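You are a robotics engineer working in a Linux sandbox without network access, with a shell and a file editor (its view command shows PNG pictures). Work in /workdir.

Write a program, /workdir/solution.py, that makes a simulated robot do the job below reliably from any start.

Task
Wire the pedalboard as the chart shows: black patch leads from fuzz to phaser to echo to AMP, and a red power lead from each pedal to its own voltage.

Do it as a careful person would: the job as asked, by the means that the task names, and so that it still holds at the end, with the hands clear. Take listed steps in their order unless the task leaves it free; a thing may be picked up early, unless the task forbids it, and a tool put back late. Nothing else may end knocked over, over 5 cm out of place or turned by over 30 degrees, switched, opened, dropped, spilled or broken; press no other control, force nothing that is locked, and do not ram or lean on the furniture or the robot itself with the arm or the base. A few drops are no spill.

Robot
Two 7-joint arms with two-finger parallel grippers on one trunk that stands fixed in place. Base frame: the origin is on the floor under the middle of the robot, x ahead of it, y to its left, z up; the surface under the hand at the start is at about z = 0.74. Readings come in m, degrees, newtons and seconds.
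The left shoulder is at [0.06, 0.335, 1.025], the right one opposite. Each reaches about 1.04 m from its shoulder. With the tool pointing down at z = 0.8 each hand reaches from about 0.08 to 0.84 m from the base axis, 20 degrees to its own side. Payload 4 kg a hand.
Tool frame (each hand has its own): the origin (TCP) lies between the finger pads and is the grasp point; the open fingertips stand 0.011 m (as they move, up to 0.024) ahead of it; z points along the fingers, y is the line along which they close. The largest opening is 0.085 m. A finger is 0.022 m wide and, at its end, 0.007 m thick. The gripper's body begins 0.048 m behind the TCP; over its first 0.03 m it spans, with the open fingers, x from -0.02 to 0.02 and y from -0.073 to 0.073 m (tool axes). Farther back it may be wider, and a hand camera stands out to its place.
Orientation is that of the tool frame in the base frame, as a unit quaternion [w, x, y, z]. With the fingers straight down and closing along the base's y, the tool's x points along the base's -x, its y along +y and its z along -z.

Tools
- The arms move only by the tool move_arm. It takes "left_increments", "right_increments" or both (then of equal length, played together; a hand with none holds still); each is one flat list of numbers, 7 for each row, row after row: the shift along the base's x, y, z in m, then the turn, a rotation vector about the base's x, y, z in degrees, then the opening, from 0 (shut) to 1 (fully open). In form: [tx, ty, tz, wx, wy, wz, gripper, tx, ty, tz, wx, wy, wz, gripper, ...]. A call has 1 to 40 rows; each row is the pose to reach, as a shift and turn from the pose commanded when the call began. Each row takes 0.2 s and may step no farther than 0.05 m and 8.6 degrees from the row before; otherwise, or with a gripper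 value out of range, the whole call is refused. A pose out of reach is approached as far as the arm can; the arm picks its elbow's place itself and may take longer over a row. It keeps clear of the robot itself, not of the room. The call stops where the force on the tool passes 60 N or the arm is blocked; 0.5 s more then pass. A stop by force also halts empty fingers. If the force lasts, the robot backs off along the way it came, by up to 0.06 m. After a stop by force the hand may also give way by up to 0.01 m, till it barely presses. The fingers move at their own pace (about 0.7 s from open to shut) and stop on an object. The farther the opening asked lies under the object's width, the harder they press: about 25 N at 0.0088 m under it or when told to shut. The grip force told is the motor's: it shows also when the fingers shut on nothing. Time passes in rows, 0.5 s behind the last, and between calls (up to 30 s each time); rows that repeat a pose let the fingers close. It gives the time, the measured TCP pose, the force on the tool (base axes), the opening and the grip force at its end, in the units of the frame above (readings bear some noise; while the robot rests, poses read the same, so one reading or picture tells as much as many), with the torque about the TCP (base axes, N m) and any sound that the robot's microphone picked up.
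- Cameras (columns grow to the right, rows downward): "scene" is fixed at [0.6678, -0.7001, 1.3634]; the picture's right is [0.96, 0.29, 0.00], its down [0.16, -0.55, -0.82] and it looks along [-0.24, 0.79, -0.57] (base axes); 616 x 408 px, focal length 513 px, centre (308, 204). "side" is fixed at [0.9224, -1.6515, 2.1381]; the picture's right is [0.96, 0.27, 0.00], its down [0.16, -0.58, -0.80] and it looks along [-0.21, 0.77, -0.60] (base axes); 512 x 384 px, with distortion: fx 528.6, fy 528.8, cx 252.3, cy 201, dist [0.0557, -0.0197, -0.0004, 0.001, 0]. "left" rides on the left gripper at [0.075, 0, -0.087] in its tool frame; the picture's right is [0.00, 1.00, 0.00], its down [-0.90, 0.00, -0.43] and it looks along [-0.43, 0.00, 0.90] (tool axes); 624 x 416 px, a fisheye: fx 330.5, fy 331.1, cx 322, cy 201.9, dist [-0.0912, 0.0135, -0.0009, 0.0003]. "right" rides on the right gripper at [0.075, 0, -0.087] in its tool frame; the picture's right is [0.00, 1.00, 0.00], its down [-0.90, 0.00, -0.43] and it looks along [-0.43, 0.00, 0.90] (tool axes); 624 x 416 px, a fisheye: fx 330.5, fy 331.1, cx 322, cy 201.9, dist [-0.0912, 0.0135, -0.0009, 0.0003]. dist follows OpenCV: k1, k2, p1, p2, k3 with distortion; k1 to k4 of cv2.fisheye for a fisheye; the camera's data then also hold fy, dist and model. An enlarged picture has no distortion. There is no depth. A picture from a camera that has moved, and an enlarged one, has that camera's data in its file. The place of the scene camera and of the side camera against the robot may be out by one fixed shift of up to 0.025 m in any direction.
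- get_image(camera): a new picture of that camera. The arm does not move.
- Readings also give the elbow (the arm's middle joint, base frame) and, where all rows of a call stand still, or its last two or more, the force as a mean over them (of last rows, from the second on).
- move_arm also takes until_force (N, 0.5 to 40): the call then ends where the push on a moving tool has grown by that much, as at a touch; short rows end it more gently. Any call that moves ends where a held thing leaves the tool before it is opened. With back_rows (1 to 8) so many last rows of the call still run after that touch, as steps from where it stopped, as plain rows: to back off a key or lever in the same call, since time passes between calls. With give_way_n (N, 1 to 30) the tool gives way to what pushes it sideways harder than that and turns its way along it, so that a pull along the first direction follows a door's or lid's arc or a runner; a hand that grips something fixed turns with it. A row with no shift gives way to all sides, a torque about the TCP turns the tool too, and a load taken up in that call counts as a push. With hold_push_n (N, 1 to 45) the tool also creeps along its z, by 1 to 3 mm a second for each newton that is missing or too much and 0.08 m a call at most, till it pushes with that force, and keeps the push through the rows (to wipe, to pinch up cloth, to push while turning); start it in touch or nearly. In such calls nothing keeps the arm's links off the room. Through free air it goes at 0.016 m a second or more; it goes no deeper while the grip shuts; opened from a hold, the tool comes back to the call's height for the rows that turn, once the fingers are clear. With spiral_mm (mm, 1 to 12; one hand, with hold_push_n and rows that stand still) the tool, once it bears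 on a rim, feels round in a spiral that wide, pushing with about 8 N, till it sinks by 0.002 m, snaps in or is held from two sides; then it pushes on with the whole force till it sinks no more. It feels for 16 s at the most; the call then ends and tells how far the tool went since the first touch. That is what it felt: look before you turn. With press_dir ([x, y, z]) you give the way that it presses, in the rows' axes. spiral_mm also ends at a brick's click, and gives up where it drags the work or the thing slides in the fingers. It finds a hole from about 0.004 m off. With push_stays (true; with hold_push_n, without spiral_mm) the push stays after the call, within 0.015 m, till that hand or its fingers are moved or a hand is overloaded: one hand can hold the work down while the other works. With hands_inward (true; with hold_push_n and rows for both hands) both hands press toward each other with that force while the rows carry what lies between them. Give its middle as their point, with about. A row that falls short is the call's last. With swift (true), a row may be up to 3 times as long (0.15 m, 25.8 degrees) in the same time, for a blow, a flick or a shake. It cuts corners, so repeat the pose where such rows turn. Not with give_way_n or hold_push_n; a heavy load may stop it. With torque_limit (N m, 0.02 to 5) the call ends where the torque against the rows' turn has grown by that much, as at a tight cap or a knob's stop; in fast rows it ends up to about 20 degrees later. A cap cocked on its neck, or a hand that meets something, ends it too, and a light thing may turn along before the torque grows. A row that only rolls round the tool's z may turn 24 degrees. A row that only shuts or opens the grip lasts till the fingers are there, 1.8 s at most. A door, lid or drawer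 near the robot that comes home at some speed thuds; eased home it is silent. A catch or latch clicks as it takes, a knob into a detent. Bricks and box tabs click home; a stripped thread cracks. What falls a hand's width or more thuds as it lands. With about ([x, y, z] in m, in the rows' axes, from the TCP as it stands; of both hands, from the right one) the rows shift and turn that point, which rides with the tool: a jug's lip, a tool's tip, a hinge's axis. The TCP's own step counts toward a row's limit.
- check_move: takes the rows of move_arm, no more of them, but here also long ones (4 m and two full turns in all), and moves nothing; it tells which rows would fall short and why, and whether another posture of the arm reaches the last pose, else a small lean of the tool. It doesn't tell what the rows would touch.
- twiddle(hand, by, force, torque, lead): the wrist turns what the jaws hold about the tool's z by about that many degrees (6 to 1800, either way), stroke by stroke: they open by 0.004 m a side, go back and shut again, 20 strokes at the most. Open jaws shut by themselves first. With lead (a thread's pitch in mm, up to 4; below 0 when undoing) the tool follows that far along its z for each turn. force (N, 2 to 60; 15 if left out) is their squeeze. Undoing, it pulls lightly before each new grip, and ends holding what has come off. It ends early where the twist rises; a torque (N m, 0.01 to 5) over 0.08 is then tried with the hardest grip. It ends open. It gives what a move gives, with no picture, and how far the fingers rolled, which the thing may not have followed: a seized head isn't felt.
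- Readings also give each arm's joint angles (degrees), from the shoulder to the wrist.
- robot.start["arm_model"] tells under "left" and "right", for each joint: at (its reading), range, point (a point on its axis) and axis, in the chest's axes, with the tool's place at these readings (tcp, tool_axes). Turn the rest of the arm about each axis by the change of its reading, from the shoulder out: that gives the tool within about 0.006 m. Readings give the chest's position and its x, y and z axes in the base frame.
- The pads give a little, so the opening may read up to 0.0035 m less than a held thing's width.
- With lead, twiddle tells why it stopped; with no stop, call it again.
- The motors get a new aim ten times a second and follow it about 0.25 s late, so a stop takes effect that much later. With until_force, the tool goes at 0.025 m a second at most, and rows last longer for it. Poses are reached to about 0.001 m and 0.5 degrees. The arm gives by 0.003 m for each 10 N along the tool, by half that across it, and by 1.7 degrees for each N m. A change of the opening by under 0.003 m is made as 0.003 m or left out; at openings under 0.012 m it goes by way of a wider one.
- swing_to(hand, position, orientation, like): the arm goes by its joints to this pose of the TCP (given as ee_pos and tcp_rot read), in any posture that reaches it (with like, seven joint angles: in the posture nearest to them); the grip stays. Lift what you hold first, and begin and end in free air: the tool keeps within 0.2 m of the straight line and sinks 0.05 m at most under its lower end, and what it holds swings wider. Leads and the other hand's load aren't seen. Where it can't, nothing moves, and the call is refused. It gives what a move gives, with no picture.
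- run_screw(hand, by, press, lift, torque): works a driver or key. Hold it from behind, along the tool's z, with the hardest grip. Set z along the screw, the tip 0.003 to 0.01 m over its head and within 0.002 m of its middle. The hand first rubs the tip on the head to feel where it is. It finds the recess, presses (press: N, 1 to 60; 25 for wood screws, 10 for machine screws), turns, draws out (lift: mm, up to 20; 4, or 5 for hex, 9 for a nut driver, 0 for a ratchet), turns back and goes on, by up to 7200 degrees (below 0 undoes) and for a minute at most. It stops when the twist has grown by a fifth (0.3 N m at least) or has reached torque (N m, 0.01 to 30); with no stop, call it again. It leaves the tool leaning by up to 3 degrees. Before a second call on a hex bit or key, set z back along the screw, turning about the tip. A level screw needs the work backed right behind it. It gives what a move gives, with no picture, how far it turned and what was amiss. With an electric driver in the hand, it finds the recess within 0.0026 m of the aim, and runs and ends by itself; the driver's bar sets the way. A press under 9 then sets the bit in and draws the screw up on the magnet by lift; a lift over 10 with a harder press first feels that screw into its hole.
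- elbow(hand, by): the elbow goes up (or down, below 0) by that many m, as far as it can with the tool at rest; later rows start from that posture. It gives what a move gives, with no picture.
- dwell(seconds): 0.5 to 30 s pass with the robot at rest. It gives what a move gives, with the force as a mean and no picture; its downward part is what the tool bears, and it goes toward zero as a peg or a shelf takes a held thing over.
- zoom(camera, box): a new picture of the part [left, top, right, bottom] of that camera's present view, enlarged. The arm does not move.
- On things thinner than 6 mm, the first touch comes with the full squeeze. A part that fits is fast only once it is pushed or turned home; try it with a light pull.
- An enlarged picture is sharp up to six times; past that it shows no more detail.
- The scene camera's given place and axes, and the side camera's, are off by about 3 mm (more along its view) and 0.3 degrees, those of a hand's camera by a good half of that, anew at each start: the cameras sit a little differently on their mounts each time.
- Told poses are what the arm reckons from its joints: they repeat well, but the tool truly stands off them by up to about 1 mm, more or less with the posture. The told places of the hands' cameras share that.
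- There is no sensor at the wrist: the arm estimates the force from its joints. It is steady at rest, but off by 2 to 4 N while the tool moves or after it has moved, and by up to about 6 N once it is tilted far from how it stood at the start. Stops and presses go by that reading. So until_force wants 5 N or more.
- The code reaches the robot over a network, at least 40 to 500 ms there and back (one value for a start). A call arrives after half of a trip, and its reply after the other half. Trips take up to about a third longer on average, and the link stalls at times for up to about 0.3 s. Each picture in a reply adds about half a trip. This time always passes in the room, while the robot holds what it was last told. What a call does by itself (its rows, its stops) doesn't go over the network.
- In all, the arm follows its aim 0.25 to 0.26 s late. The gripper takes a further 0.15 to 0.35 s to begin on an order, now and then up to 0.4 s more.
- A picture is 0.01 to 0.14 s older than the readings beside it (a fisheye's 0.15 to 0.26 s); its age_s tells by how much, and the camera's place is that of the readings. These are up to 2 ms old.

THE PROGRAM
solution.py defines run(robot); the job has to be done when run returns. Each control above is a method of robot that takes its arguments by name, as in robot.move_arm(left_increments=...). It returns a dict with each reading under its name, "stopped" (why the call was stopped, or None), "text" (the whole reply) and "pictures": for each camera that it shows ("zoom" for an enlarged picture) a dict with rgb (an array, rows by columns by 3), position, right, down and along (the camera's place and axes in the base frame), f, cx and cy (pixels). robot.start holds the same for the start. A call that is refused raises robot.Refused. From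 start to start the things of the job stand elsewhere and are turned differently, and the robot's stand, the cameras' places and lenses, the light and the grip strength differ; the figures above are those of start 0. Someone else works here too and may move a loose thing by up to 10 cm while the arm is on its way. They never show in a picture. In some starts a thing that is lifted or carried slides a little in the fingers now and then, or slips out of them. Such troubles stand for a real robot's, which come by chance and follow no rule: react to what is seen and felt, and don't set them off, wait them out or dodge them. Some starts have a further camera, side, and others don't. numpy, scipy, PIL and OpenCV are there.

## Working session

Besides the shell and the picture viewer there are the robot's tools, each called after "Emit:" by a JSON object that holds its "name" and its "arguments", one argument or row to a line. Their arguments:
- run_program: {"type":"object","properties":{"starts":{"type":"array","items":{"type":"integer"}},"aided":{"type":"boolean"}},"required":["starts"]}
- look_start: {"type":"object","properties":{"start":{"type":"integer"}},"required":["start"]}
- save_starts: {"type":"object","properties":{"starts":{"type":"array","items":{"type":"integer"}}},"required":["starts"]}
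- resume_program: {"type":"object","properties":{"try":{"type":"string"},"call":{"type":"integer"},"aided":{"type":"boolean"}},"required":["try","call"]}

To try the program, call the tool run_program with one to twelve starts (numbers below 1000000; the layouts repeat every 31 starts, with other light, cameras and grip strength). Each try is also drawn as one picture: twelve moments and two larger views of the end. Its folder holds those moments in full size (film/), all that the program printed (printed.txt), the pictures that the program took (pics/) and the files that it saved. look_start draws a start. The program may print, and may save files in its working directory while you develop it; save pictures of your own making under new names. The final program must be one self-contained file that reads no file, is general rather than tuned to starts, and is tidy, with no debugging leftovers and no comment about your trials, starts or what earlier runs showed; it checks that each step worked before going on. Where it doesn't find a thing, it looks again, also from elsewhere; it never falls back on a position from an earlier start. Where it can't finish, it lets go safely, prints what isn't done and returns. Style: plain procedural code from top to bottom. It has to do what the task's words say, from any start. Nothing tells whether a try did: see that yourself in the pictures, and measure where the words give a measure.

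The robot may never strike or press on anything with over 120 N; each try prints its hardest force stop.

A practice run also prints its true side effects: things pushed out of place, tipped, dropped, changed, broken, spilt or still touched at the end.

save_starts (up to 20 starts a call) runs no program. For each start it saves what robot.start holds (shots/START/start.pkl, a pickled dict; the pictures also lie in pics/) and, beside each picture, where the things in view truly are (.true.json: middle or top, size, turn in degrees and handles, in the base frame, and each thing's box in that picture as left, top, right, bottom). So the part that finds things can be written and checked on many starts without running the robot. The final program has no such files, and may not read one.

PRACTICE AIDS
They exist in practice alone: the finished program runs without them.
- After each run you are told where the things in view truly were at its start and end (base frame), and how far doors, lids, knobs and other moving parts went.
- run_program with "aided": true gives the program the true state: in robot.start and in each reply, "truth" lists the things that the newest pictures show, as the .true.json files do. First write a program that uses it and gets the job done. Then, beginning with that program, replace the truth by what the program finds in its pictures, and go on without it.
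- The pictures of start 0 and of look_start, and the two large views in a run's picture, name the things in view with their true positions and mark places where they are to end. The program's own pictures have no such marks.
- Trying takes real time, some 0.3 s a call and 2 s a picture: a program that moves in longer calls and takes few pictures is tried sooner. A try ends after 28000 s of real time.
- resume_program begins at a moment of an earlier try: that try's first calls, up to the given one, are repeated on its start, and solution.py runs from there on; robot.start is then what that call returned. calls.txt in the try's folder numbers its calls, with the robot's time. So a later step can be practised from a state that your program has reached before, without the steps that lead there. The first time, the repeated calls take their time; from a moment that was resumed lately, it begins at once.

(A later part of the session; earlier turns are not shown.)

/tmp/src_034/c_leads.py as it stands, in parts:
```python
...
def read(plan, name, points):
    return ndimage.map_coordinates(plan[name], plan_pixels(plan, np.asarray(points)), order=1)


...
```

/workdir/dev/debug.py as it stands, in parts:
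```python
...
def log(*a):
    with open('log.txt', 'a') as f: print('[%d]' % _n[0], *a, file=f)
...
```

Emit:
{"name": "run_program", "arguments": {
  "starts": [2015,2016,2018,2036,2039,2040,2041,2043,2044,2045,2035,2028]
}}

```text
start 2015: the program ran to its end; ended at 1121 s after 487 calls; force stops 0; side effects: none; picture: runs/035_start2015/film.png
truly, at the start (base frame, m): patch lead middle [0.26, 0.07, 0.743]; patch plug middle [0.342, -0.002, 0.746], turned -122.0 degrees; patch plug middle [0.36, 0.028, 0.746], turned 59.0 degrees; patch lead middle [0.4, 0.041, 0.743]; patch plug middle [0.425, -0.066, 0.746], turned -157.0 degrees; patch plug middle [0.458, -0.051, 0.746], turned -157.0 degrees; patch lead middle [0.432, 0.113, 0.747]; patch plug middle [0.504, 0.031, 0.746], turned -136.0 degrees; patch plug middle [0.515, 0.054, 0.748], turned -134.0 degrees; power lead middle [0.593, -0.231, 0.743]; power plug middle [0.508, -0.181, 0.745], turned 49.0 degrees; power plug middle [0.531, -0.155, 0.745], turned 49.0 degrees; power lead middle [0.607, -0.166, 0.743]; power plug middle [0.526, -0.11, 0.745], turned 45.0 degrees; power plug middle [0.551, -0.085, 0.745], turned 45.0 degrees; power lead middle [0.67, -0.131, 0.743]
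truly, at the end (base frame, m): patch lead middle [0.565, -0.041, 0.771]; patch plug middle [0.701, -0.048, 0.786], turned -38.0 degrees; patch plug middle [0.546, 0.096, 0.786], turned -40.0 degrees; patch lead middle [0.405, 0.084, 0.764]; patch plug middle [0.496, 0.142, 0.786], turned 136.0 degrees; patch plug middle [0.457, 0.177, 0.786], turned -29.0 degrees; patch lead middle [0.645, -0.118, 0.777]; patch plug middle [0.662, -0.01, 0.786], turned 140.0 degrees; patch plug middle [0.751, -0.095, 0.786], turned -54.0 degrees; power lead middle [0.509, -0.001, 0.784]; power plug middle [0.63, 0.005, 0.785], turned -162.0 degrees; power plug middle [0.514, 0.112, 0.785], turned 85.0 degrees; power lead middle [0.6, -0.085, 0.777]; power plug middle [0.719, -0.079, 0.785], turned 162.0 degrees; power plug middle [0.605, 0.028, 0.785], turned -42.0 degrees; power lead middle [0.451, 0.067, 0.781]
All six leads are connected.
{'SEATED': 12, 'SHIFT': 5, 'UNSURE': 1, 'TANGLE': 1} cpu 115

start 2016: the program ran to its end; ended at 923 s after 405 calls; force stops 0; side effects: none; picture: runs/035_start2016/film.png
truly, at the start (base frame, m): patch lead middle [0.303, 0.052, 0.743]; patch plug middle [0.354, -0.044, 0.746], turned -143.0 degrees; patch plug middle [0.382, -0.023, 0.746], turned -143.0 degrees; patch lead middle [0.377, 0.07, 0.743]; patch plug middle [0.444, -0.016, 0.746], turned -133.0 degrees; patch plug middle [0.467, 0.01, 0.746], turned -133.0 degrees; patch lead middle [0.439, 0.109, 0.743]; patch plug middle [0.504, 0.022, 0.746], turned -134.0 degrees; patch plug middle [0.528, 0.048, 0.746], turned -134.0 degrees; power lead middle [0.552, -0.257, 0.744]; power plug middle [0.485, -0.184, 0.745], turned -149.0 degrees;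 power plug middle [0.516, -0.166, 0.745], turned -148.0 degrees; power lead middle [0.528, -0.182, 0.743]; power plug middle [0.455, -0.115, 0.745], turned 36.0 degrees; power plug middle [0.483, -0.094, 0.745], turned 36.0 degrees; power lead middle [0.687, -0.107, 0.743]
truly, at the end (base frame, m): patch lead middle [0.658, -0.136, 0.777]; patch plug middle [0.672, -0.025, 0.786], turned -38.0 degrees; patch plug middle [0.766, -0.104, 0.786], turned -40.0 degrees; patch lead middle [0.58, -0.059, 0.776]; patch plug middle [0.553, 0.076, 0.786], turned -35.0 degrees; patch plug middle [0.713, -0.061, 0.786], turned -41.0 degrees; patch lead middle [0.417, 0.054, 0.777]; patch plug middle [0.46, 0.153, 0.786], turned -38.0 degrees; patch plug middle [0.5, 0.12, 0.786], turned -41.0 degrees; power lead middle [0.624, -0.111, 0.77]; power plug middle [0.614, 0.011, 0.786], turned 140.0 degrees; power plug middle [0.733, -0.091, 0.786], turned 121.0 degrees; power lead middle [0.519, -0.022, 0.778]; power plug middle [0.639, -0.011, 0.786], turned -49.0 degrees; power plug middle [0.519, 0.089, 0.786], turned -41.0 degrees; power lead middle [0.46, 0.045, 0.764]
All six leads are connected.
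{'SEATED': 12} cpu 80

start 2018: the program ran to its end; ended at 1286 s after 556 calls; force stops 0; side effects: none; picture: runs/035_start2018/film.png
truly, at the start (base frame, m): patch lead middle [0.261, -0.162, 0.743]; patch plug middle [0.222, -0.264, 0.746], turned 168.0 degrees; patch plug middle [0.257, -0.271, 0.746], turned 168.0 degrees; patch lead middle [0.321, -0.18, 0.743]; patch plug middle [0.302, -0.287, 0.746], turned 179.0 degrees; patch plug middle [0.337, -0.287, 0.746], turned 179.0 degrees; patch lead middle [0.443, -0.203, 0.743]; patch plug middle [0.411, -0.307, 0.746], turned 172.0 degrees; patch plug middle [0.446, -0.312, 0.746], turned 172.0 degrees; power lead middle [0.216, -0.509, 0.743]; power plug middle [0.211, -0.411, 0.745], turned -7.0 degrees; power plug middle [0.246, -0.415, 0.745], turned -7.0 degrees; power lead middle [0.32, -0.526, 0.743]; power plug middle [0.285, -0.434, 0.745], turned 10.0 degrees; power plug middle [0.319, -0.427, 0.745], turned 10.0 degrees; power lead middle [0.462, -0.487, 0.743]
truly, at the end (base frame, m): patch lead middle [0.383, -0.488, 0.775]; patch plug middle [0.483, -0.553, 0.786], turned 87.0 degrees; patch plug middle [0.488, -0.431, 0.786], turned 62.0 degrees; patch lead middle [0.402, -0.376, 0.771]; patch plug middle [0.486, -0.485, 0.786], turned 87.0 degrees; patch plug middle [0.493, -0.274, 0.786], turned -84.0 degrees; patch lead middle [0.396, -0.181, 0.767]; patch plug middle [0.496, -0.154, 0.786], turned -64.0 degrees; patch plug middle [0.496, -0.206, 0.786], turned -92.0 degrees; power lead middle [0.389, -0.441, 0.778]; power plug middle [0.48, -0.362, 0.787], turned 85.0 degrees; power plug middle [0.474, -0.519, 0.786], turned 69.0 degrees; power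 lead middle [0.395, -0.319, 0.777]; power plug middle [0.479, -0.396, 0.786], turned 88.0 degrees; power plug middle [0.484, -0.239, 0.786], turned 93.0 degrees; power lead middle [0.407, -0.218, 0.776]
All six leads are connected.
{'SEATED': 12, 'PULL': 8} cpu 87

start 2036: the program ran to its end; ended at 1305 s after 498 calls; force stops 0; side effects: none; picture: runs/035_start2036/film.png
truly, at the start (base frame, m): patch lead middle [0.372, 0.03, 0.743]; patch plug middle [0.44, -0.055, 0.746], turned -132.0 degrees; patch plug middle [0.464, -0.029, 0.746], turned -132.0 degrees; patch lead middle [0.429, 0.096, 0.743]; patch plug middle [0.49, 0.006, 0.746], turned -137.0 degrees; patch plug middle [0.516, 0.03, 0.746], turned -137.0 degrees; patch lead middle [0.501, 0.174, 0.743]; patch plug middle [0.555, 0.08, 0.746], turned -141.0 degrees; patch plug middle [0.582, 0.102, 0.746], turned -141.0 degrees; power lead middle [0.58, -0.181, 0.743]; power plug middle [0.502, -0.12, 0.745], turned 42.0 degrees; power plug middle [0.528, -0.097, 0.745], turned 42.0 degrees; power lead middle [0.757, -0.132, 0.744]; power plug middle [0.688, -0.065, 0.745], turned 42.0 degrees; power plug middle [0.715, -0.041, 0.745], turned 41.0 degrees; power lead middle [0.701, -0.067, 0.742]
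truly, at the end (base frame, m): patch lead middle [0.688, -0.058, 0.785]; patch plug middle [0.712, 0.053, 0.786], turned -42.0 degrees; patch plug middle [0.798, -0.035, 0.786], turned -46.0 degrees; patch lead middle [0.615, 0.028, 0.769]; patch plug middle [0.751, 0.014, 0.786], turned 133.0 degrees; patch plug middle [0.602, 0.164, 0.786], turned -40.0 degrees; patch lead middle [0.465, 0.16, 0.766]; patch plug middle [0.517, 0.249, 0.786], turned -39.0 degrees; patch plug middle [0.554, 0.212, 0.786], turned -45.0 degrees; power lead middle [0.502, 0.137, 0.774]; power plug middle [0.486, 0.266, 0.786], turned 150.0 degrees; power plug middle [0.632, 0.118, 0.786], turned -54.0 degrees; power lead middle [0.655, -0.027, 0.771]; power plug middle [0.657, 0.094, 0.786], turned 174.0 degrees; power plug middle [0.768, -0.017, 0.786], turned -44.0 degrees; power lead middle [0.583, 0.056, 0.78]
All six leads are connected.
{'SEATED': 12, 'FAILED': 1, 'SHIFT': 3, 'PULL': 2, 'TANGLE': 1} cpu 107

start 2039: the program ran to its end; ended at 1041 s after 426 calls; force stops 0; side effects: none; picture: runs/035_start2039/film.png
truly, at the start (base frame, m): patch lead middle [0.301, 0.076, 0.743]; patch plug middle [0.378, -0.001, 0.746], turned -126.0 degrees; patch plug middle [0.399, 0.028, 0.746], turned -126.0 degrees; patch lead middle [0.349, 0.182, 0.743]; patch plug middle [0.402, 0.087, 0.746], turned -142.0 degrees; patch plug middle [0.43, 0.109, 0.746], turned -142.0 degrees; patch lead middle [0.461, 0.205, 0.743]; patch plug middle [0.534, 0.124, 0.746], turned -129.0 degrees; patch plug middle [0.556, 0.152, 0.746], turned -129.0 degrees; power lead middle [0.594, -0.209, 0.743]; power plug middle [0.515, -0.149, 0.745], turned 42.0 degrees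; power plug middle [0.546, -0.121, 0.745], turned 37.0 degrees; power lead middle [0.507, -0.118, 0.743]; power plug middle [0.454, -0.034, 0.745], turned 22.0 degrees; power plug middle [0.487, -0.021, 0.745], turned -49.0 degrees; power lead middle [0.711, -0.052, 0.743]
truly, at the end (base frame, m): patch lead middle [0.657, -0.03, 0.767]; patch plug middle [0.771, 0.002, 0.786], turned 136.0 degrees; patch plug middle [0.681, 0.086, 0.786], turned 107.0 degrees; patch lead middle [0.59, 0.06, 0.772]; patch plug middle [0.566, 0.192, 0.786], turned -13.0 degrees; patch plug middle [0.721, 0.048, 0.786], turned -43.0 degrees; patch lead middle [0.43, 0.182, 0.767]; patch plug middle [0.478, 0.274, 0.786], turned -35.0 degrees; patch plug middle [0.516, 0.239, 0.786], turned -43.0 degrees; power lead middle [0.619, 0.007, 0.776]; power plug middle [0.624, 0.123, 0.786], turned 147.0 degrees; power plug middle [0.739, 0.017, 0.786], turned -43.0 degrees; power lead middle [0.537, 0.086, 0.784]; power plug middle [0.649, 0.101, 0.786], turned 136.0 degrees; power plug middle [0.534, 0.208, 0.786], turned -47.0 degrees; power lead middle [0.473, 0.165, 0.779]
All six leads are connected.
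{'SEATED': 12, 'SHIFT': 1} cpu 89

start 2040: the program ran to its end; ended at 1055 s after 423 calls; force stops 0; side effects: none; picture: runs/035_start2040/film.png
truly, at the start (base frame, m): patch lead middle [0.347, 0.16, 0.743]; patch plug middle [0.396, 0.063, 0.746], turned -144.0 degrees; patch plug middle [0.424, 0.083, 0.746], turned -145.0 degrees; patch lead middle [0.424, 0.157, 0.743]; patch plug middle [0.487, 0.068, 0.746], turned -135.0 degrees; patch plug middle [0.512, 0.093, 0.746], turned -136.0 degrees; patch lead middle [0.439, 0.213, 0.743]; patch plug middle [0.517, 0.136, 0.746], turned -125.0 degrees; patch plug middle [0.537, 0.165, 0.746], turned -125.0 degrees; power lead middle [0.58, -0.11, 0.743]; power plug middle [0.506, -0.044, 0.745], turned 38.0 degrees; power plug middle [0.534, -0.023, 0.745], turned 38.0 degrees; power lead middle [0.663, -0.052, 0.743]; power plug middle [0.576, -0.005, 0.745], turned 51.0 degrees; power plug middle [0.598, 0.022, 0.745], turned 51.0 degrees; power lead middle [0.711, -0.009, 0.743]
truly, at the end (base frame, m): patch lead middle [0.718, -0.021, 0.773]; patch plug middle [0.722, 0.098, 0.786], turned -31.0 degrees; patch plug middle [0.821, 0.025, 0.786], turned -37.0 degrees; patch lead middle [0.629, 0.061, 0.775]; patch plug middle [0.596, 0.19, 0.786], turned 144.0 degrees; patch plug middle [0.766, 0.065, 0.786], turned 133.0 degrees; patch lead middle [0.463, 0.164, 0.769]; patch plug middle [0.499, 0.262, 0.786], turned -27.0 degrees; patch plug middle [0.541, 0.232, 0.786], turned -37.0 degrees; power lead middle [0.669, 0.013, 0.782]; power plug middle [0.661, 0.129, 0.786], turned 113.0 degrees; power plug middle [0.787, 0.037, 0.786], turned -35.0 degrees; power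 lead middle [0.572, 0.086, 0.774]; power plug middle [0.563, 0.203, 0.786], turned -65.0 degrees; power plug middle [0.689, 0.11, 0.786], turned -39.0 degrees; power lead middle [0.505, 0.151, 0.779]
All six leads are connected.
{'SEATED': 12, 'FAILED': 1, 'SHIFT': 1} cpu 99

start 2041: the program ran to its end; ended at 1058 s after 438 calls; force stops 0; side effects: none; picture: runs/035_start2041/film.png
truly, at the start (base frame, m): patch lead middle [0.26, 0.106, 0.743]; patch plug middle [0.318, 0.013, 0.747], turned 84.0 degrees; patch plug middle [0.344, 0.038, 0.746], turned 41.0 degrees; patch lead middle [0.347, -0.001, 0.743]; patch plug middle [0.434, -0.066, 0.746], turned -118.0 degrees; patch plug middle [0.45, -0.035, 0.746], turned -118.0 degrees; patch lead middle [0.413, 0.058, 0.743]; patch plug middle [0.496, -0.012, 0.746], turned -121.0 degrees; patch plug middle [0.514, 0.018, 0.746], turned -121.0 degrees; power lead middle [0.542, -0.225, 0.743]; power plug middle [0.461, -0.169, 0.745], turned 45.0 degrees; power plug middle [0.485, -0.144, 0.745], turned 45.0 degrees; power lead middle [0.625, -0.146, 0.743]; power plug middle [0.53, -0.119, 0.745], turned 64.0 degrees; power plug middle [0.545, -0.088, 0.745], turned 64.0 degrees; power lead middle [0.749, -0.121, 0.742]
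truly, at the end (base frame, m): patch lead middle [0.642, -0.125, 0.767]; patch plug middle [0.757, -0.094, 0.786], turned 122.0 degrees; patch plug middle [0.668, -0.009, 0.786], turned -42.0 degrees; patch lead middle [0.571, -0.034, 0.766]; patch plug middle [0.707, -0.047, 0.786], turned 134.0 degrees; patch plug middle [0.556, 0.1, 0.786], turned 104.0 degrees; patch lead middle [0.415, 0.091, 0.765]; patch plug middle [0.507, 0.148, 0.786], turned 135.0 degrees; patch plug middle [0.469, 0.184, 0.786], turned 75.0 degrees; power lead middle [0.604, -0.082, 0.773]; power plug middle [0.725, -0.078, 0.785], turned -153.0 degrees; power plug middle [0.612, 0.031, 0.786], turned -42.0 degrees; power lead middle [0.519, 0.001, 0.767]; power plug middle [0.524, 0.116, 0.786], turned -80.0 degrees; power plug middle [0.636, 0.007, 0.786], turned -47.0 degrees; power lead middle [0.463, 0.075, 0.773]
All six leads are connected.
{'SEATED': 12, 'SHIFT': 1} cpu 82

start 2043: the program ran to its end; ended at 1035 s after 433 calls; force stops 0; side effects: none; picture: runs/035_start2043/film.png
truly, at the start (base frame, m): patch lead middle [0.249, 0.084, 0.743]; patch plug middle [0.312, -0.004, 0.746], turned -135.0 degrees; patch plug middle [0.337, 0.021, 0.746], turned 45.0 degrees; patch lead middle [0.394, 0.035, 0.743]; patch plug middle [0.422, -0.07, 0.746], turned -156.0 degrees; patch plug middle [0.454, -0.056, 0.746], turned -156.0 degrees; patch lead middle [0.366, 0.135, 0.743]; patch plug middle [0.454, 0.07, 0.746], turned -117.0 degrees; patch plug middle [0.469, 0.101, 0.746], turned -117.0 degrees; power lead middle [0.632, -0.276, 0.743]; power plug middle [0.55, -0.232, 0.745], turned 66.0 degrees; power plug middle [0.564, -0.201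, 0.745], turned -114.0 degrees; power lead middle [0.729, -0.215, 0.744]; power plug middle [0.65, -0.156, 0.746], turned 30.0 degrees; power plug middle [0.675, -0.132, 0.745], turned 45.0 degrees; power lead middle [0.6, -0.095, 0.743]
truly, at the end (base frame, m): patch lead middle [0.639, -0.134, 0.767]; patch plug middle [0.755, -0.111, 0.786], turned -25.0 degrees; patch plug middle [0.671, -0.021, 0.786], turned -45.0 degrees; patch lead middle [0.572, -0.042, 0.769]; patch plug middle [0.708, -0.062, 0.786], turned 131.0 degrees; patch plug middle [0.565, 0.094, 0.786], turned -36.0 degrees; patch lead middle [0.424, 0.094, 0.767]; patch plug middle [0.519, 0.145, 0.786], turned 131.0 degrees; patch plug middle [0.484, 0.184, 0.786], turned -38.0 degrees; power lead middle [0.604, -0.091, 0.769]; power plug middle [0.618, 0.022, 0.786], turned 135.0 degrees; power plug middle [0.724, -0.093, 0.786], turned -45.0 degrees; power lead middle [0.53, -0.008, 0.775]; power plug middle [0.641, -0.003, 0.786], turned 131.0 degrees; power plug middle [0.535, 0.113, 0.786], turned 133.0 degrees; power lead middle [0.472, 0.07, 0.782]
All six leads are connected.
{'SEATED': 12, 'SHIFT': 1} cpu 85

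start 2044: the program ran to its end; ended at 1075 s after 424 calls; force stops 0; side effects: none; picture: runs/035_start2044/film.png
truly, at the start (base frame, m): patch lead middle [0.255, 0.08, 0.743]; patch plug middle [0.316, -0.01, 0.746], turned -137.0 degrees; patch plug middle [0.341, 0.014, 0.747], turned 129.0 degrees; patch lead middle [0.358, 0.011, 0.743]; patch plug middle [0.431, -0.07, 0.746], turned -129.0 degrees; patch plug middle [0.453, -0.043, 0.746], turned -129.0 degrees; patch lead middle [0.438, 0.091, 0.743]; patch plug middle [0.48, -0.01, 0.746], turned -148.0 degrees; patch plug middle [0.509, 0.008, 0.746], turned -149.0 degrees; power lead middle [0.513, -0.247, 0.741]; power plug middle [0.47, -0.158, 0.745], turned -165.0 degrees; power plug middle [0.504, -0.149, 0.745], turned -165.0 degrees; power lead middle [0.617, -0.237, 0.743]; power plug middle [0.577, -0.146, 0.745], turned 13.0 degrees; power plug middle [0.611, -0.138, 0.745], turned 14.0 degrees; power lead middle [0.657, -0.107, 0.743]
truly, at the end (base frame, m): patch lead middle [0.554, -0.06, 0.775]; patch plug middle [0.531, 0.074, 0.786], turned -37.0 degrees; patch plug middle [0.685, -0.07, 0.786], turned -43.0 degrees; patch lead middle [0.626, -0.145, 0.776]; patch plug middle [0.645, -0.033, 0.786], turned -40.0 degrees; patch plug middle [0.736, -0.116, 0.786], turned -43.0 degrees; patch lead middle [0.395, 0.064, 0.767]; patch plug middle [0.442, 0.156, 0.786], turned 137.0 degrees; patch plug middle [0.481, 0.121, 0.786], turned 34.0 degrees; power lead middle [0.598, -0.117, 0.767]; power plug middle [0.589, 0.007, 0.786], turned 140.0 degrees; power plug middle [0.703, -0.1, 0.786], turned 144.0 degrees; power lead middle [0.493, -0.02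, 0.779]; power plug middle [0.614, -0.016, 0.786], turned 169.0 degrees; power plug middle [0.499, 0.091, 0.786], turned -42.0 degrees; power lead middle [0.437, 0.048, 0.764]
All six leads are connected.
{'SEATED': 12, 'SHIFT': 1} cpu 84

start 2045: the program ran to its end; ended at 1096 s after 439 calls; force stops 0; side effects: none; picture: runs/035_start2045/film.png
truly, at the start (base frame, m): patch lead middle [0.331, 0.046, 0.743]; patch plug middle [0.376, -0.053, 0.746], turned -146.0 degrees; patch plug middle [0.405, -0.033, 0.746], turned -146.0 degrees; patch lead middle [0.324, 0.152, 0.743]; patch plug middle [0.366, 0.051, 0.746], turned -149.0 degrees; patch plug middle [0.396, 0.07, 0.748], turned 134.0 degrees; patch lead middle [0.408, 0.076, 0.743]; patch plug middle [0.498, 0.016, 0.746], turned -114.0 degrees; patch plug middle [0.513, 0.048, 0.746], turned -115.0 degrees; power lead middle [0.51, -0.214, 0.743]; power plug middle [0.443, -0.141, 0.745], turned 32.0 degrees; power plug middle [0.473, -0.123, 0.745], turned 32.0 degrees; power lead middle [0.57, -0.141, 0.743]; power plug middle [0.488, -0.087, 0.745], turned 46.0 degrees; power plug middle [0.512, -0.062, 0.745], turned 46.0 degrees; power lead middle [0.693, -0.143, 0.743]
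truly, at the end (base frame, m): patch lead middle [0.571, -0.04, 0.779]; patch plug middle [0.551, 0.091, 0.786], turned 139.0 degrees; patch plug middle [0.708, -0.051, 0.786], turned -33.0 degrees; patch lead middle [0.644, -0.13, 0.77]; patch plug middle [0.759, -0.097, 0.786], turned 137.0 degrees; patch plug middle [0.668, -0.014, 0.786], turned 135.0 degrees; patch lead middle [0.419, 0.074, 0.771]; patch plug middle [0.463, 0.172, 0.786], turned -37.0 degrees; patch plug middle [0.501, 0.137, 0.786], turned -43.0 degrees; power lead middle [0.607, -0.09, 0.786]; power plug middle [0.727, -0.082, 0.786], turned -49.0 degrees; power plug middle [0.61, 0.024, 0.786], turned 138.0 degrees; power lead middle [0.555, -0.008, 0.781]; power plug middle [0.635, 0.0, 0.786], turned 137.0 degrees; power plug middle [0.52, 0.105, 0.786], turned -40.0 degrees; power lead middle [0.454, 0.058, 0.781]
All six leads are connected.
{'SEATED': 12, 'SHIFT': 2} cpu 96

start 2035: the program ran to its end; ended at 1200 s after 478 calls; force stops 0; side effects: none; picture: runs/035_start2035/film.png
truly, at the start (base frame, m): patch lead middle [0.368, 0.063, 0.743]; patch plug middle [0.424, -0.03, 0.746], turned -139.0 degrees; patch plug middle [0.451, -0.007, 0.746], turned -140.0 degrees; patch lead middle [0.395, 0.109, 0.743]; patch plug middle [0.465, 0.026, 0.746], turned -131.0 degrees; patch plug middle [0.488, 0.053, 0.746], turned -131.0 degrees; patch lead middle [0.404, 0.182, 0.743]; patch plug middle [0.486, 0.11, 0.746], turned -122.0 degrees; patch plug middle [0.504, 0.14, 0.746], turned -123.0 degrees; power lead middle [0.656, -0.203, 0.743]; power plug middle [0.595, -0.132, 0.745], turned 42.0 degrees; power plug middle [0.621, -0.109,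 0.745], turned -137.0 degrees; power lead middle [0.66, 0.02, 0.746]; power plug middle [0.567, 0.045, 0.745], turned 69.0 degrees; power plug middle [0.58, 0.078, 0.745], turned -111.0 degrees; power lead middle [0.659, -0.098, 0.743]
truly, at the end (base frame, m): patch lead middle [0.662, -0.097, 0.768]; patch plug middle [0.777, -0.069, 0.786], turned 115.0 degrees; patch plug middle [0.691, 0.018, 0.786], turned -44.0 degrees; patch lead middle [0.595, -0.004, 0.776]; patch plug middle [0.58, 0.13, 0.786], turned 137.0 degrees; patch plug middle [0.729, -0.021, 0.786], turned 128.0 degrees; patch lead middle [0.443, 0.12, 0.781]; patch plug middle [0.495, 0.215, 0.786], turned -39.0 degrees; patch plug middle [0.532, 0.178, 0.786], turned -47.0 degrees; power lead middle [0.536, 0.036, 0.773]; power plug middle [0.549, 0.147, 0.786], turned 164.0 degrees; power plug middle [0.659, 0.035, 0.786], turned -51.0 degrees; power lead middle [0.484, 0.105, 0.77]; power plug middle [0.465, 0.232, 0.786], turned 145.0 degrees; power plug middle [0.611, 0.083, 0.786], turned -143.0 degrees; power lead middle [0.624, -0.055, 0.782]
All six leads are connected.
{'SEATED': 12, 'SHIFT': 5} cpu 126

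start 2028: the program ran to its end; ended at 991 s after 418 calls; force stops 0; side effects: none; picture: runs/035_start2028/film.png
truly, at the start (base frame, m): patch lead middle [0.337, -0.049, 0.743]; patch plug middle [0.394, -0.141, 0.746], turned -139.0 degrees; patch plug middle [0.421, -0.118, 0.746], turned -139.0 degrees; patch lead middle [0.314, 0.07, 0.743]; patch plug middle [0.37, -0.024, 0.746], turned -140.0 degrees; patch plug middle [0.396, -0.001, 0.747], turned 117.0 degrees; patch lead middle [0.414, -0.004, 0.743]; patch plug middle [0.481, -0.089, 0.746], turned -133.0 degrees; patch plug middle [0.505, -0.064, 0.746], turned -133.0 degrees; power lead middle [0.614, -0.346, 0.743]; power plug middle [0.529, -0.295, 0.745], turned 49.0 degrees; power plug middle [0.552, -0.269, 0.745], turned 46.0 degrees; power lead middle [0.559, -0.252, 0.744]; power plug middle [0.481, -0.194, 0.745], turned 45.0 degrees; power plug middle [0.506, -0.169, 0.745], turned 45.0 degrees; power lead middle [0.633, -0.184, 0.743]
truly, at the end (base frame, m): patch lead middle [0.634, -0.193, 0.77]; patch plug middle [0.75, -0.162, 0.786], turned 135.0 degrees; patch plug middle [0.66, -0.077, 0.786], turned 120.0 degrees; patch lead middle [0.434, 0.013, 0.776]; patch plug middle [0.461, 0.115, 0.786], turned -35.0 degrees; patch plug middle [0.499, 0.079, 0.786], turned -46.0 degrees; patch lead middle [0.564, -0.106, 0.771]; patch plug middle [0.701, -0.114, 0.786], turned 116.0 degrees; patch plug middle [0.547, 0.031, 0.786], turned -42.0 degrees; power lead middle [0.511, -0.068, 0.777]; power plug middle [0.63, -0.06, 0.786], turned 133.0 degrees; power plug middle [0.516, 0.048, 0.786], turned 136.0 degrees; power lead middle [0.597,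 -0.148, 0.779]; power plug middle [0.718, -0.146, 0.786], turned -33.0 degrees; power plug middle [0.605, -0.037, 0.786], turned -44.0 degrees; power lead middle [0.455, -0.003, 0.776]
All six leads are connected.
{'SEATED': 12} cpu 77
```

```bash
cd /workdir; cp -r src /tmp/src_035; cd dev; python3 lg.py '035*' | cut -c1-520; python3 fl.py 2>/dev/null | tail -0; cat fl.py | head -20
```

```text
035_start2015  | 12:FUZZOUT@213,166 | 54:PHASERIN@202,148 | 87:way@338,92/4>204,145 | 103:ECHOIN@96,221 | 146:PHASEROUT@219,197 | 181:shift@144,69/40>147,179 high | 191:shift@139,68/50>149,181(c11) high | 201:shift@98,81/90>158,89(c17) go!212 TANGLE[212] | 217:ECHOOUT@150,82 UNSURE[260] | 263:shift@313,202/-29>248,177 | 279:AMP@257,175 | 317:FUZZ9V@177,111 | 350:SUPPLY9V@174,178 | 375:SUPPLY18V@346,233 | 409:PHASER18V@131,178 r12 | 434:ECHO12V@313,165 | 463:SUPPLY12V@348,196 

035_start2016  | 12:FUZZOUT@175,76 | 54:PHASERIN@228,124 | 86:PHASEROUT@152,144 | 129:ECHOIN@341,153 | 162:AMP@103,223 | 205:ECHOOUT@431,156 | 239:FUZZ9V@318,93 | 273:SUPPLY9V@150,168 | 296:SUPPLY18V@237,214 | 327:PHASER18V@165,149 | 349:ECHO12V@232,222 | 381:SUPPLY12V@277,187 

035_start2018  | 12:FUZZOUT@216,86 PULL[46] PULL[59] | 84:PHASERIN@173,120 PULL[110] PULL[123] | 151:PHASEROUT@197,164 PULL[182] PULL[196] | 222:ECHOIN@289,143 | 257:AMP@182,242 PULL[294] PULL[306] | 333:ECHOOUT@456,104 | 367:FUZZ9V@319,83 | 406:SUPPLY9V@161,157 | 432:PHASER18V@350,177 | 471:SUPPLY18V@223,181 | 499:ECHO12V@341,252 | 529:SUPPLY12V@360,188 

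035_start2028  | 12:FUZZOUT@87,166 | 57:PHASERIN@275,135 | 92:ECHOIN@213,139 | 140:PHASEROUT@223,105 | 173:AMP@190,202 | 215:ECHOOUT@479,157 | 248:FUZZ9V@303,86 | 280:SUPPLY9V@186,161 | 303:SUPPLY18V@403,254 | 339:PHASER18V@58,156 | 363:ECHO12V@293,217 | 393:SUPPLY12V@327,192 

035_start2035  | 12:FUZZOUT@126,87 | 55:PHASERIN@251,137 | 90:way@243,70/4>276,171 | 106:ECHOIN@169,123 | 147:PHASEROUT@220,144 | 180:way@389,176/4>336,205 | 195:ECHOOUT@181,226 | 238:AMP@346,172 | 272:FUZZ9V@275,171 | 306:SUPPLY9V@170,174 | 329:way@325,59/4>348,168 high empty go!337 | 340:way@315,82/4>252,192 go!348 | 356:PHASER18V@336,205 | 387:SUPPLY18V@300,159 | 411:way@335,118/50>318,168 | 423:SUPPLY12V@308,164 | 454:ECHO12V@445,197 

035_start2036  | 12:FUZZOUT@204,95 | 55:PHASERIN@137,105 | 89:PHASEROUT@211,159 | 131:ECHOIN@322,136 | 164:way@348,48/12>364,191 | 180:AMP@218,273 | 223:ECHOOUT@456,201 | 257:FUZZ9V@318,274 | 289:SUPPLY9V@178,184 | 313:PHASER18V@368,184 | 344:shift@273,146/40>169,220 | 357:SUPPLY18V@251,257 | 382:way@345,134/60>325,183 | 394:SUPPLY12V@388,129 go!401 go!405 TANGLE[405] FAILED[407] | 410:SUPPLY12V@314,179 PULL[439] PULL[457] | 473:ECHO12V@431,198 

035_start2039  | 12:FUZZOUT@200,76 | 54:PHASERIN@176,105 | 88:way@367,75/4>348,168 | 104:PHASEROUT@130,191 | 149:ECHOIN@302,127 | 183:AMP@166,240 | 226:ECHOOUT@479,207 | 260:SUPPLY9V@347,169 | 292:FUZZ9V@175,124 | 317:PHASER18V@275,214 | 349:SUPPLY18V@292,201 | 373:SUPPLY12V@265,229 | 403:ECHO12V@447,197 

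035_start2040  | 12:FUZZOUT@145,97 | 55:shift@203,214/-29>215,94 | 71:PHASERIN@212,103 | 104:ECHOIN@169,132 | 145:PHASEROUT@243,144 | 179:AMP@93,224 | 220:ECHOOUT@397,214 | 255:FUZZ9V@291,138 high FAILED[262] | 266:FUZZ9V@306,72 | 295:SUPPLY9V@244,150 | 318:PHASER18V@288,174 | 345:SUPPLY18V@308,176 | 369:SUPPLY12V@257,247 | 399:ECHO12V@433,195 

035_start2041  | 12:FUZZOUT@205,93 | 55:PHASERIN@177,127 | 89:way@415,77/4>480,171 | 105:PHASEROUT@196,175 | 148:ECHOIN@287,96 | 181:ECHOOUT@219,215 | 226:AMP@391,196 | 260:FUZZ9V@479,171 | 298:SUPPLY9V@142,195 | 323:PHASER18V@321,178 | 357:SUPPLY18V@249,182 | 381:ECHO12V@306,260 | 414:SUPPLY12V@290,201 

035_start2043  | 12:FUZZOUT@107,74 | 53:PHASERIN@174,106 | 87:PHASEROUT@214,185 | 130:ECHOIN@322,197 | 163:way@442,75/12>472,158 | 179:ECHOOUT@78,257 | 225:AMP@308,195 | 259:FUZZ9V@260,80 | 292:SUPPLY9V@155,193 | 317:PHASER18V@466,165 | 353:SUPPLY18V@269,198 | 377:ECHO12V@404,204 | 410:SUPPLY12V@304,186 

035_start2044  | 12:PHASERIN@207,65 | 59:FUZZOUT@38,103 | 91:way@397,108/4>496,106 | 105:PHASEROUT@79,213 | 147:ECHOIN@287,133 | 180:AMP@204,179 | 222:ECHOOUT@432,121 | 256:FUZZ9V@310,74 | 288:SUPPLY9V@175,164 | 313:SUPPLY18V@376,135 | 346:PHASER18V@150,147 | 370:ECHO12V@322,188 | 399:SUPPLY12V@318,183 

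035_start2045  | 12:FUZZOUT@189,99 | 54:PHASERIN@198,103 | 88:way@357,90/4>276,85 | 104:ECHOIN@154,192 | 148:PHASEROUT@237,107 | 181:shift@29,143/40>53,192 | 195:AMP@35,160 | 238:ECHOOUT@483,190 | 272:FUZZ9V@273,86 | 303:SUPPLY9V@159,161 | 327:PHASER18V@263,144 | 361:SUPPLY18V@275,187 | 385:ECHO12V@265,249 | 416:SUPPLY12V@176,121 r18 

"""fl.py RUN : the log lines of each failed attempt, compact"""
import re,sys,glob
for run in sys.argv[1:]:
  for f in sorted(glob.glob(f'/workdir/runs/{run}/log.txt')):
    cur=[]
    print('==',f.split('/')[-2])
    for l in open(f):
        m=re.match(r'\[(\d+)\] (.*)',l)
        if not m: continue
        n,t=m.groups()
        if t.startswith('try'): cur=[' '.join(t.split()[1:5])[:30]]
        elif t.startswith(('held','socket','go failed','PULL','BOOT','gap','carried','close')): cur.append(n+':'+re.sub(r'\s+',' ',t)[:{'c':14,'g':10}.get(t[0],40) if not t.startswith(('close','go f')) else 260 if t.startswith('go f') else 50])
        elif t.startswith(('FAILED','STUCK')): print('  ',' | '.join(cur))
```

```bash
cd /workdir/dev; awk -F'[][]' '$2<=84' ../runs/035_start2018/log.txt | grep -v leads | cut -c1-150
```

```text
[0] begin
[2] POSTURE left [-16.4, 22.1, -55.2, 69.1, -161.7, -97.2, -34.2]
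[3] camera left [ 0.0007 -0.0001  0.0004] 0.58672917
[7] POSTURE right [-17.3, 22.9, -57.6, 69.0, -160.6, -97.7, -35.3]
[8] camera right [-0.0007  0.0008 -0.0004] 0.5720381
[12] survey [ 0.5063 -0.0844 -1.9289] 0.36 41.1
[12] try right FUZZ OUT [216  86] (8, 0) 0 gap 0.024 retreat 0.0 -2.4 (array([190, 109], dtype=int32), -75, 0.0)
[16] close look [-0.3 -1.3  0. ] 4.0 0.86 0.96
[18] down [-0.5 -0.2  0.5] [-1.2, 3.3, 0.9] None
[19] gap 0.0128 35.7 [-1.2, 3.2, 0.8]
[23] elbow [-39.5, 39.0, -83.0, 107.7, -135.0, -79.3, -154.7]
[31] carried True 0.0128 [-0.2, 2.9, -1.0] [-17.0, 61.7, -81.5, 115.1, -104.7, -72.4, -96.7]
[33] held 2.0 -6.0 0.89 0.97 0.6
[33] socket FUZZ OUT 0.96 [ 1.7 -4.1]
[35] held 2.0 -6.0 0.88 0.98 0.0
[35] socket FUZZ OUT 0.96 [ 1.9 -3.6]
[37]    push aim 3.0 gone 1.1 F 4.8 [0.2 0.9] 0.0128 [0. 0. 0.] 
[38]    push aim 5.0 gone 1.1 F 6.7 [0.5 0.9] 0.0128 [0. 0. 0.] 
[39]    push aim 7.0 gone 1.0 F 11.2 [-0.4  2. ] 0.0128 [0. 0. 0.] 
[40]    push aim 8.3 gone 1.1 F 11.6 [-1.4  0.5] 0.0128 [-0. -0.  0.] 
[41]    push aim 9.4 gone 1.1 F 15.4 [-2.   1.2] 0.0128 [-0. -0.  0.] 
[42]    push aim 9.4 gone 1.3 F 12.3 [-1.2  2.3] 0.0128 [-0. -0.  0.] 
[43]    push aim 10.2 gone 1.6 F 15.3 [-0.5  0.6] 0.0128 [-0.  -0.1  0.1] 
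[44]    push aim 10.2 gone 1.6 F 14.0 [-0.9 -1.2] 0.0128 [-0.  -0.1  0.1] 
[45]    push aim 10.2 gone 1.7 F 17.2 [ 0.4 -0.5] 0.0128 [-0.  -0.1  0.1] 
[46] PULL -0.0033
[49] held 1.5 -6.0 0.89 0.93 0.0
[49] socket FUZZ OUT 0.93 [-0.2 -0.3]
[51]    push aim 3.0 gone 2.4 F 3.0 [2.5 0.8] 0.0128 [0. 0. 0.] 
[52]    push aim 6.0 gone 2.6 F 8.0 [2. 2.] 0.0128 [0.  0.1 0. ] 
[53]    push aim 8.0 gone 2.8 F 10.8 [1.  1.7] 0.0128 [0.  0.2 0.1] 
[54]    push aim 9.4 gone 3.0 F 14.1 [2.3 3.1] 0.0128 [0.  0.2 0.1] 
[55]    push aim 9.4 gone 3.1 F 13.5 [ 3.1 -0.1] 0.0128 [0.  0.5 0.5] 
[56]    push aim 9.7 gone 3.2 F 12.8 [2.3 0.8] 0.0128 [0.  0.8 0.5] 
[57]    push aim 10.2 gone 3.3 F 13.6 [ 2.1 -0.2] 0.0128 [0.  0.8 0.5] 
[58]    push aim 10.4 gone 3.3 F 12.8 [0.9 2. ] 0.0128 [0.  0.8 0.5] 
[59] PULL -0.0017
[62] held 0.0 -6.0 0.86 0.94 0.0
[62] socket FUZZ OUT 0.93 [-0.   0.3]
[64]    push aim 3.0 gone 3.3 F -0.7 [0.6 1. ] 0.0128 [0. 0. 0.] 
[65]    push aim 6.0 gone 3.4 F 4.7 [-0.9  2.6] 0.0128 [0. 0. 0.] 
[66]    push aim 8.0 gone 8.7 F 1.9 [2.2 3.4] 0.0128 [-0.  -0.   0.1] 
[67]    push aim 11.0 gone 10.5 F 3.2 [2.1 2.1] 0.0128 [0.  0.3 0.6] 
[68]    push aim 14.0 gone 11.4 F 7.3 [1.2 2.2] 0.0128 [0.  0.4 0.7] 
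[69]    push aim 16.0 gone 13.4 F 5.9 [ 1.3 -0.9] 0.0128 [0.  0.4 0.8] 
[70]    push aim 18.0 gone 13.4 F 9.0 [0.2 2.6] 0.0128 [0.  0.4 0.8] 
[71]    push aim 20.0 gone 18.7 F 4.1 [ 0.8 -0.4] 0.0128 [0.  0.4 0.9] 
[72]    push aim 22.0 gone 18.9 F 6.3 [-0.   0.1] 0.0128 [0.  0.4 0.9] 
[73]    push aim 24.0 gone 19.0 F 10.3 [0.2 0.7] 0.0128 [0.  0.4 0.9] 
[74]    push aim 25.7 gone 20.9 F 9.2 [ 0.2 -1.4] 0.0128 [0.  0.4 0.9] 
[75]    push aim 27.7 gone 23.4 F 7.9 [ 0.2 -0.4] 0.0128 [0.  0.4 0.9] 
[76]    push aim 29.7 gone 26.5 F 5.4 [ 1.5 -2.1] 0.0128 [0.  0.4 0.9] 
[77]    push aim 31.7 gone 27.9 F 7.6 [0.1 1. ] 0.0128 [0.  0.5 0.8] 
[78]    push aim 33.7 gone 30.6 F 5.4 [ 0.8 -2.2] 0.0128 [0.  0.5 0.8] SNAP
[81] SEATED FUZZ OUT 197.5
[84] survey [ 0.5065 -0.0843 -1.9261] 0.38 199.9
[84] try right PHASER IN [173 120] (8, 0) 0 gap 0.024 retreat 0.0 0.1 False
```

```bash
cd /workdir/dev; grep -hE "camera" ../runs/03[345]*/log.txt | grep right | cut -c1-70 | awk '{printf "%s %s %s %s | ", $4,$5,$6,$7}'; echo; grep -E "held|socket|PULL|SEATED" ../runs/035_start2018/log.txt | cut -c1-60 | tr '\n' '|' | cut -c1-3000; cat zs.py | head -20
```

```text
[ 0.0004 -0.0006 0.0003] | [ 0.0006 -0.0032 0.0003] | [-0.0009 -0.0025 -0.0005] 0.5655043 | [0.0003 0.0015 0.0002] 0.6181446 | [-0.0004 0.0003 -0.0002] 0.5799889 | [0.0001 0.0001 0.0001] 0.5680992 | [-0.001 -0.0015 -0.0006] 0.5762018 | [-0.0001 0.0024 -0.0001] 0.59297377 | [0.0018 0.0028 0.0011] 0.5917929 | [-0. -0.0005 -0. ] | [-0. -0.0002 -0. ] | [-0.0017 0.0017 -0.001 ] | [-0.0029 0.0009 -0.0017] 0.586097 | [ 0.0013 -0.0003 0.0008] | [-0.0002 0.0007 -0.0001] 0.6002693 | [ 0.0004 -0.0018 0.0003] | [-0.0003 -0.0011 -0.0002] 0.5481148 | [ 0.0011 -0.0003 0.0006] | [-0.0007 0.0009 -0.0004] 0.6071485 | [0.0005 0.0007 0.0003] 0.5970678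 | [-0.0007 0.0008 -0.0004] 0.5720381 | [-0.0011 0.0009 -0.0006] 0.60447705 | [0.0018 0.0012 0.0011] 0.58767813 | [-0.0004 0.0002 -0.0002] 0.600669 | [ 0.0008 -0.0021 0.0005] | [-0.0008 0. -0.0005] 0.5919509 | [-0.0007 -0.0013 -0.0004] 0.5897459 | [-0.0004 0.0011 -0.0002] 0.5873969 | [-0.0001 -0.0029 -0.0001] 0.5965488 | [-0.0011 -0.0005 -0.0007] 0.6386367 | 
[33] held 2.0 -6.0 0.89 0.97 0.6|[33] socket FUZZ OUT 0.96 [ 1.7 -4.1]|[35] held 2.0 -6.0 0.88 0.98 0.0|[35] socket FUZZ OUT 0.96 [ 1.9 -3.6]|[46] PULL -0.0033|[49] held 1.5 -6.0 0.89 0.93 0.0|[49] socket FUZZ OUT 0.93 [-0.2 -0.3]|[59] PULL -0.0017|[62] held 0.0 -6.0 0.86 0.94 0.0|[62] socket FUZZ OUT 0.93 [-0.   0.3]|[81] SEATED FUZZ OUT 197.5|[98] held 3.0 -4.0 0.91 0.93 0.0|[98] socket PHASER IN 0.97 [ 1.7 -4.5]|[110] PULL -0.0026|[113] held 1.5 -4.0 0.85 0.92 0.6|[113] socket PHASER IN 0.95 [-0.   0.6]|[123] PULL -0.0024|[126] held 0.5 -4.0 0.89 0.89 0.0|[126] socket PHASER IN 0.95 [0. 0.]|[148] SEATED PHASER IN 327.1|[172] held 3.5 -4.0 0.94 0.96 0.0|[172] socket PHASER OUT 0.97 [ 1.5 -4.5]|[182] PULL -0.0035|[185] held 3.0 -2.0 0.91 0.94 0.0|[185] socket PHASER OUT 0.94 [-0.2  1.1]|[196] PULL -0.0013|[199] held 2.0 -4.0 0.86 0.82 0.0|[199] socket PHASER OUT 0.96 [ 0.2 -0.6]|[219] SEATED PHASER OUT 490.9|[234] held 3.0 -4.0 0.91 0.97 0.0|[234] socket ECHO IN 0.96 [ 1.1 -3.8]|[254] SEATED ECHO IN 563.6|[281] held 1.5 -6.0 0.95 0.96 -0.6|[281] socket AMP 0.96 [ 1.9 -5.5]|[283] held 0.0 -6.0 0.92 0.93 0.0|[283] socket AMP 0.97 [ 1.9 -3.4]|[294] PULL -0.0041|[297] held -0.5 -6.0 0.9 0.89 0.0|[297] socket AMP 0.95 [-0.4  0. ]|[306] PULL -0.0039|[309] held -1.0 -6.0 0.9 0.91 0.0|[309] socket AMP 0.95 [ 0.4 -0.3]|[328] SEATED AMP 739.3|[344] held 2.5 -2.0 0.87 0.88 0.0|[344] socket ECHO OUT 0.96 [ 1.5 -3.9]|[364] SEATED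 ECHO OUT 809.1|[393] held 0.0 -4.0 0.62 0.68 0.0|[393] socket FUZZ 9V 0.9 [ 1.9 -3.8]|[403] SEATED FUZZ 9V 914.7|[418] held 1.0 -4.0 0.83 0.74 0.0|[418] socket SUPPLY 9V 0.9 [ 1.7 -3.9]|[429] SEATED SUPPLY 9V 971.0|[456] held -1.5 -8.0 0.78 0.67 -0.6|[456] socket PHASER 18V 0.89 [ 2.1 -4.5]|[458] held -2.0 -6.0 0.79 0.68 0.0|[458] socket PHASER 18V 0.86 [ 1.7 -2.6]|[468] SEATED PHASER 18V 1072.7|[485] held 0.5 -4.0 0.8 0.68 0.0|[485] socket SUPPLY 18V 0.88 [ 1.7 -3.8]|[496] SEATED SUPPLY 18V 1132.4|[517] held 3.0 -4.0 0.61 0.6 0.0|[517] socket ECHO 12V 0.91 [ 2.4 -9.8]|[524] SEATED ECHO 12V 1221.4|[542] held 0.0 -4.0 0.8 0.74 0.0|[542] socket SUPPLY 12V 0.89 [ 1.5 -3.5]|[553] SEATED SUPPLY 12V 1283.1|
"""zs.py RUN call...: the zoom pictures nearest to these calls"""
from sv import *
ims=[];lab=[]
for a in sys.argv[1:]:
    if 'start' in a: run=a; K=marks(run)['kept']; continue
    k=min(K,key=lambda k:abs(k['call']-int(a))); ims.append(picture(run,k)['rgb']); lab.append(f'{run} {k["call"]}')
mont(ims,min(4,len(ims)),labels=lab,scale=0.62)
```

```bash
cd /workdir/dev; cat > resid.py <<'EOF'
import re,glob,sys,numpy as np
for f in sorted(glob.glob('/workdir/runs/%s/log.txt'%sys.argv[1])):
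    t=open(f).read(); rows=[]
    for part in t.split('] try ')[1:]:
        h=re.search(r'held (\S+) (\S+)',part); s=re.search(r'socket \D+?\d*V? (\d\.\d+) \[\s*(\S+)\s+(\S+?)\s*\]',part)
        if h and s: rows.append([float(h[1]),float(h[2]),float(s[2]),float(s[3])])
    r=np.array(rows); cam=re.search(r'camera right (\[.*?\])',t)[1]
    print(f.split('/')[-2][4:], 'slide %.1f dip %.1f u %.1f v %.1f'%tuple(np.median(r,0)), 'pulls',t.count('PULL'), cam)
EOF
python3 resid.py '03[345]*'; grep -E "held|socket|PULL|SEATED" ../runs/035_start2036/log.txt | tail -14 | cut -c1-60 | tr '\n' '|'
```

```text
start33 slide 0.2 dip -2.0 u 0.2 v -3.7 pulls 0 [ 0.0004 -0.0006  0.0003]
start36 slide 0.8 dip 0.0 u 0.1 v -1.3 pulls 0 [ 0.0006 -0.0032  0.0003]
start39 slide -0.5 dip -2.0 u -0.4 v -2.7 pulls 0 [-0.0009 -0.0025 -0.0005]
start40 slide -1.5 dip 0.0 u 0.4 v 0.3 pulls 0 [0.0003 0.0015 0.0002]
start47 slide 0.0 dip -2.0 u 0.3 v -1.6 pulls 0 [-0.0004  0.0003 -0.0002]
start66 slide -1.5 dip 0.0 u 1.6 v 1.6 pulls 0 [0.0001 0.0001 0.0001]
start1246 slide -2.2 dip 4.0 u -2.4 v 1.5 pulls 0 [-0.001  -0.0015 -0.0006]
start1251 slide -1.5 dip 0.0 u 0.8 v -1.5 pulls 0 [-0.0001  0.0024 -0.0001]
start1252 slide -0.8 dip 0.0 u 0.4 v -1.0 pulls 0 [0.0018 0.0028 0.0011]
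start1253 slide 0.8 dip 0.0 u 0.3 v -0.6 pulls 0 [-0.     -0.0005 -0.    ]
start1255 slide 0.8 dip 0.0 u 2.0 v -0.3 pulls 0 [-0.     -0.0002 -0.    ]
start1257 slide 0.5 dip -2.0 u 2.0 v -5.5 pulls 0 [-0.0017  0.0017 -0.001 ]
start1258 slide -0.8 dip 0.0 u 2.0 v -1.5 pulls 0 [-0.0029  0.0009 -0.0017]
start1259 slide 0.0 dip -1.0 u 1.0 v -0.6 pulls 0 [ 0.0013 -0.0003  0.0008]
start1260 slide -0.5 dip 0.0 u 1.2 v -2.2 pulls 0 [-0.0002  0.0007 -0.0001]
start1262 slide 0.5 dip 0.0 u 0.2 v -0.9 pulls 0 [ 0.0004 -0.0018  0.0003]
start1263 slide -0.5 dip 0.0 u 0.5 v -0.8 pulls 0 [-0.0003 -0.0011 -0.0002]
start1267 slide -0.8 dip 0.0 u 0.0 v 0.3 pulls 0 [ 0.0011 -0.0003  0.0006]
start2015 slide -2.2 dip 2.0 u -0.3 v -0.6 pulls 0 [-0.0007  0.0009 -0.0004]
start2016 slide 0.5 dip -2.0 u -0.9 v -1.6 pulls 0 [0.0005 0.0007 0.0003]
start2018 slide 1.8 dip -4.0 u 1.7 v -4.0 pulls 8 [-0.0007  0.0008 -0.0004]
start2028 slide -0.5 dip -2.0 u 2.3 v -2.5 pulls 0 [-0.0011  0.0009 -0.0006]
start2035 slide -2.8 dip 0.0 u 1.2 v 0.5 pulls 0 [0.0018 0.0012 0.0011]
start2036 slide -0.2 dip -2.0 u -0.8 v -0.9 pulls 2 [-0.0004  0.0002 -0.0002]
start2039 slide 0.5 dip -2.0 u 0.6 v -2.4 pulls 0 [ 0.0008 -0.0021  0.0005]
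start2040 slide -1.2 dip -2.0 u 0.4 v -2.5 pulls 0 [-0.0008  0.     -0.0005]
start2041 slide -1.5 dip 2.0 u -0.2 v 0.4 pulls 0 [-0.0007 -0.0013 -0.0004]
start2043 slide -0.2 dip 0.0 u 0.5 v -2.2 pulls 0 [-0.0004  0.0011 -0.0002]
start2044 slide 1.0 dip 0.0 u 1.8 v -0.3 pulls 0 [-0.0001 -0.0029 -0.0001]
start2045 slide -0.2 dip 0.0 u 1.5 v -0.9 pulls 0 [-0.0011 -0.0005 -0.0007]
[428] held 0.0 -2.0 0.71 0.69 0.6|[428] socket SUPPLY 12V 0.8 [-0.8 -0.4]|[439] PULL 0.0014|[442] held -3.5 4.0 0.69 0.74 1.2|[442] socket SUPPLY 12V 0.81 [-0.4  0.4]|[444] held -3.5 4.0 0.77 0.76 0.6|[444] socket SUPPLY 12V 0.8 [-0.2 -0. ]|[457] PULL -0.0015|[460] held -4.0 4.0 0.77 0.71 0.0|[460] socket SUPPLY 12V 0.81 [ 0.2 -0.5]|[470] SEATED SUPPLY 12V 1246.1|[484] held 1.0 0.0 0.76 0.75 0.6|[484] socket ECHO 12V 0.82 [-0.8 -0.5]|[495] SEATED ECHO 12V 1300.7|
```

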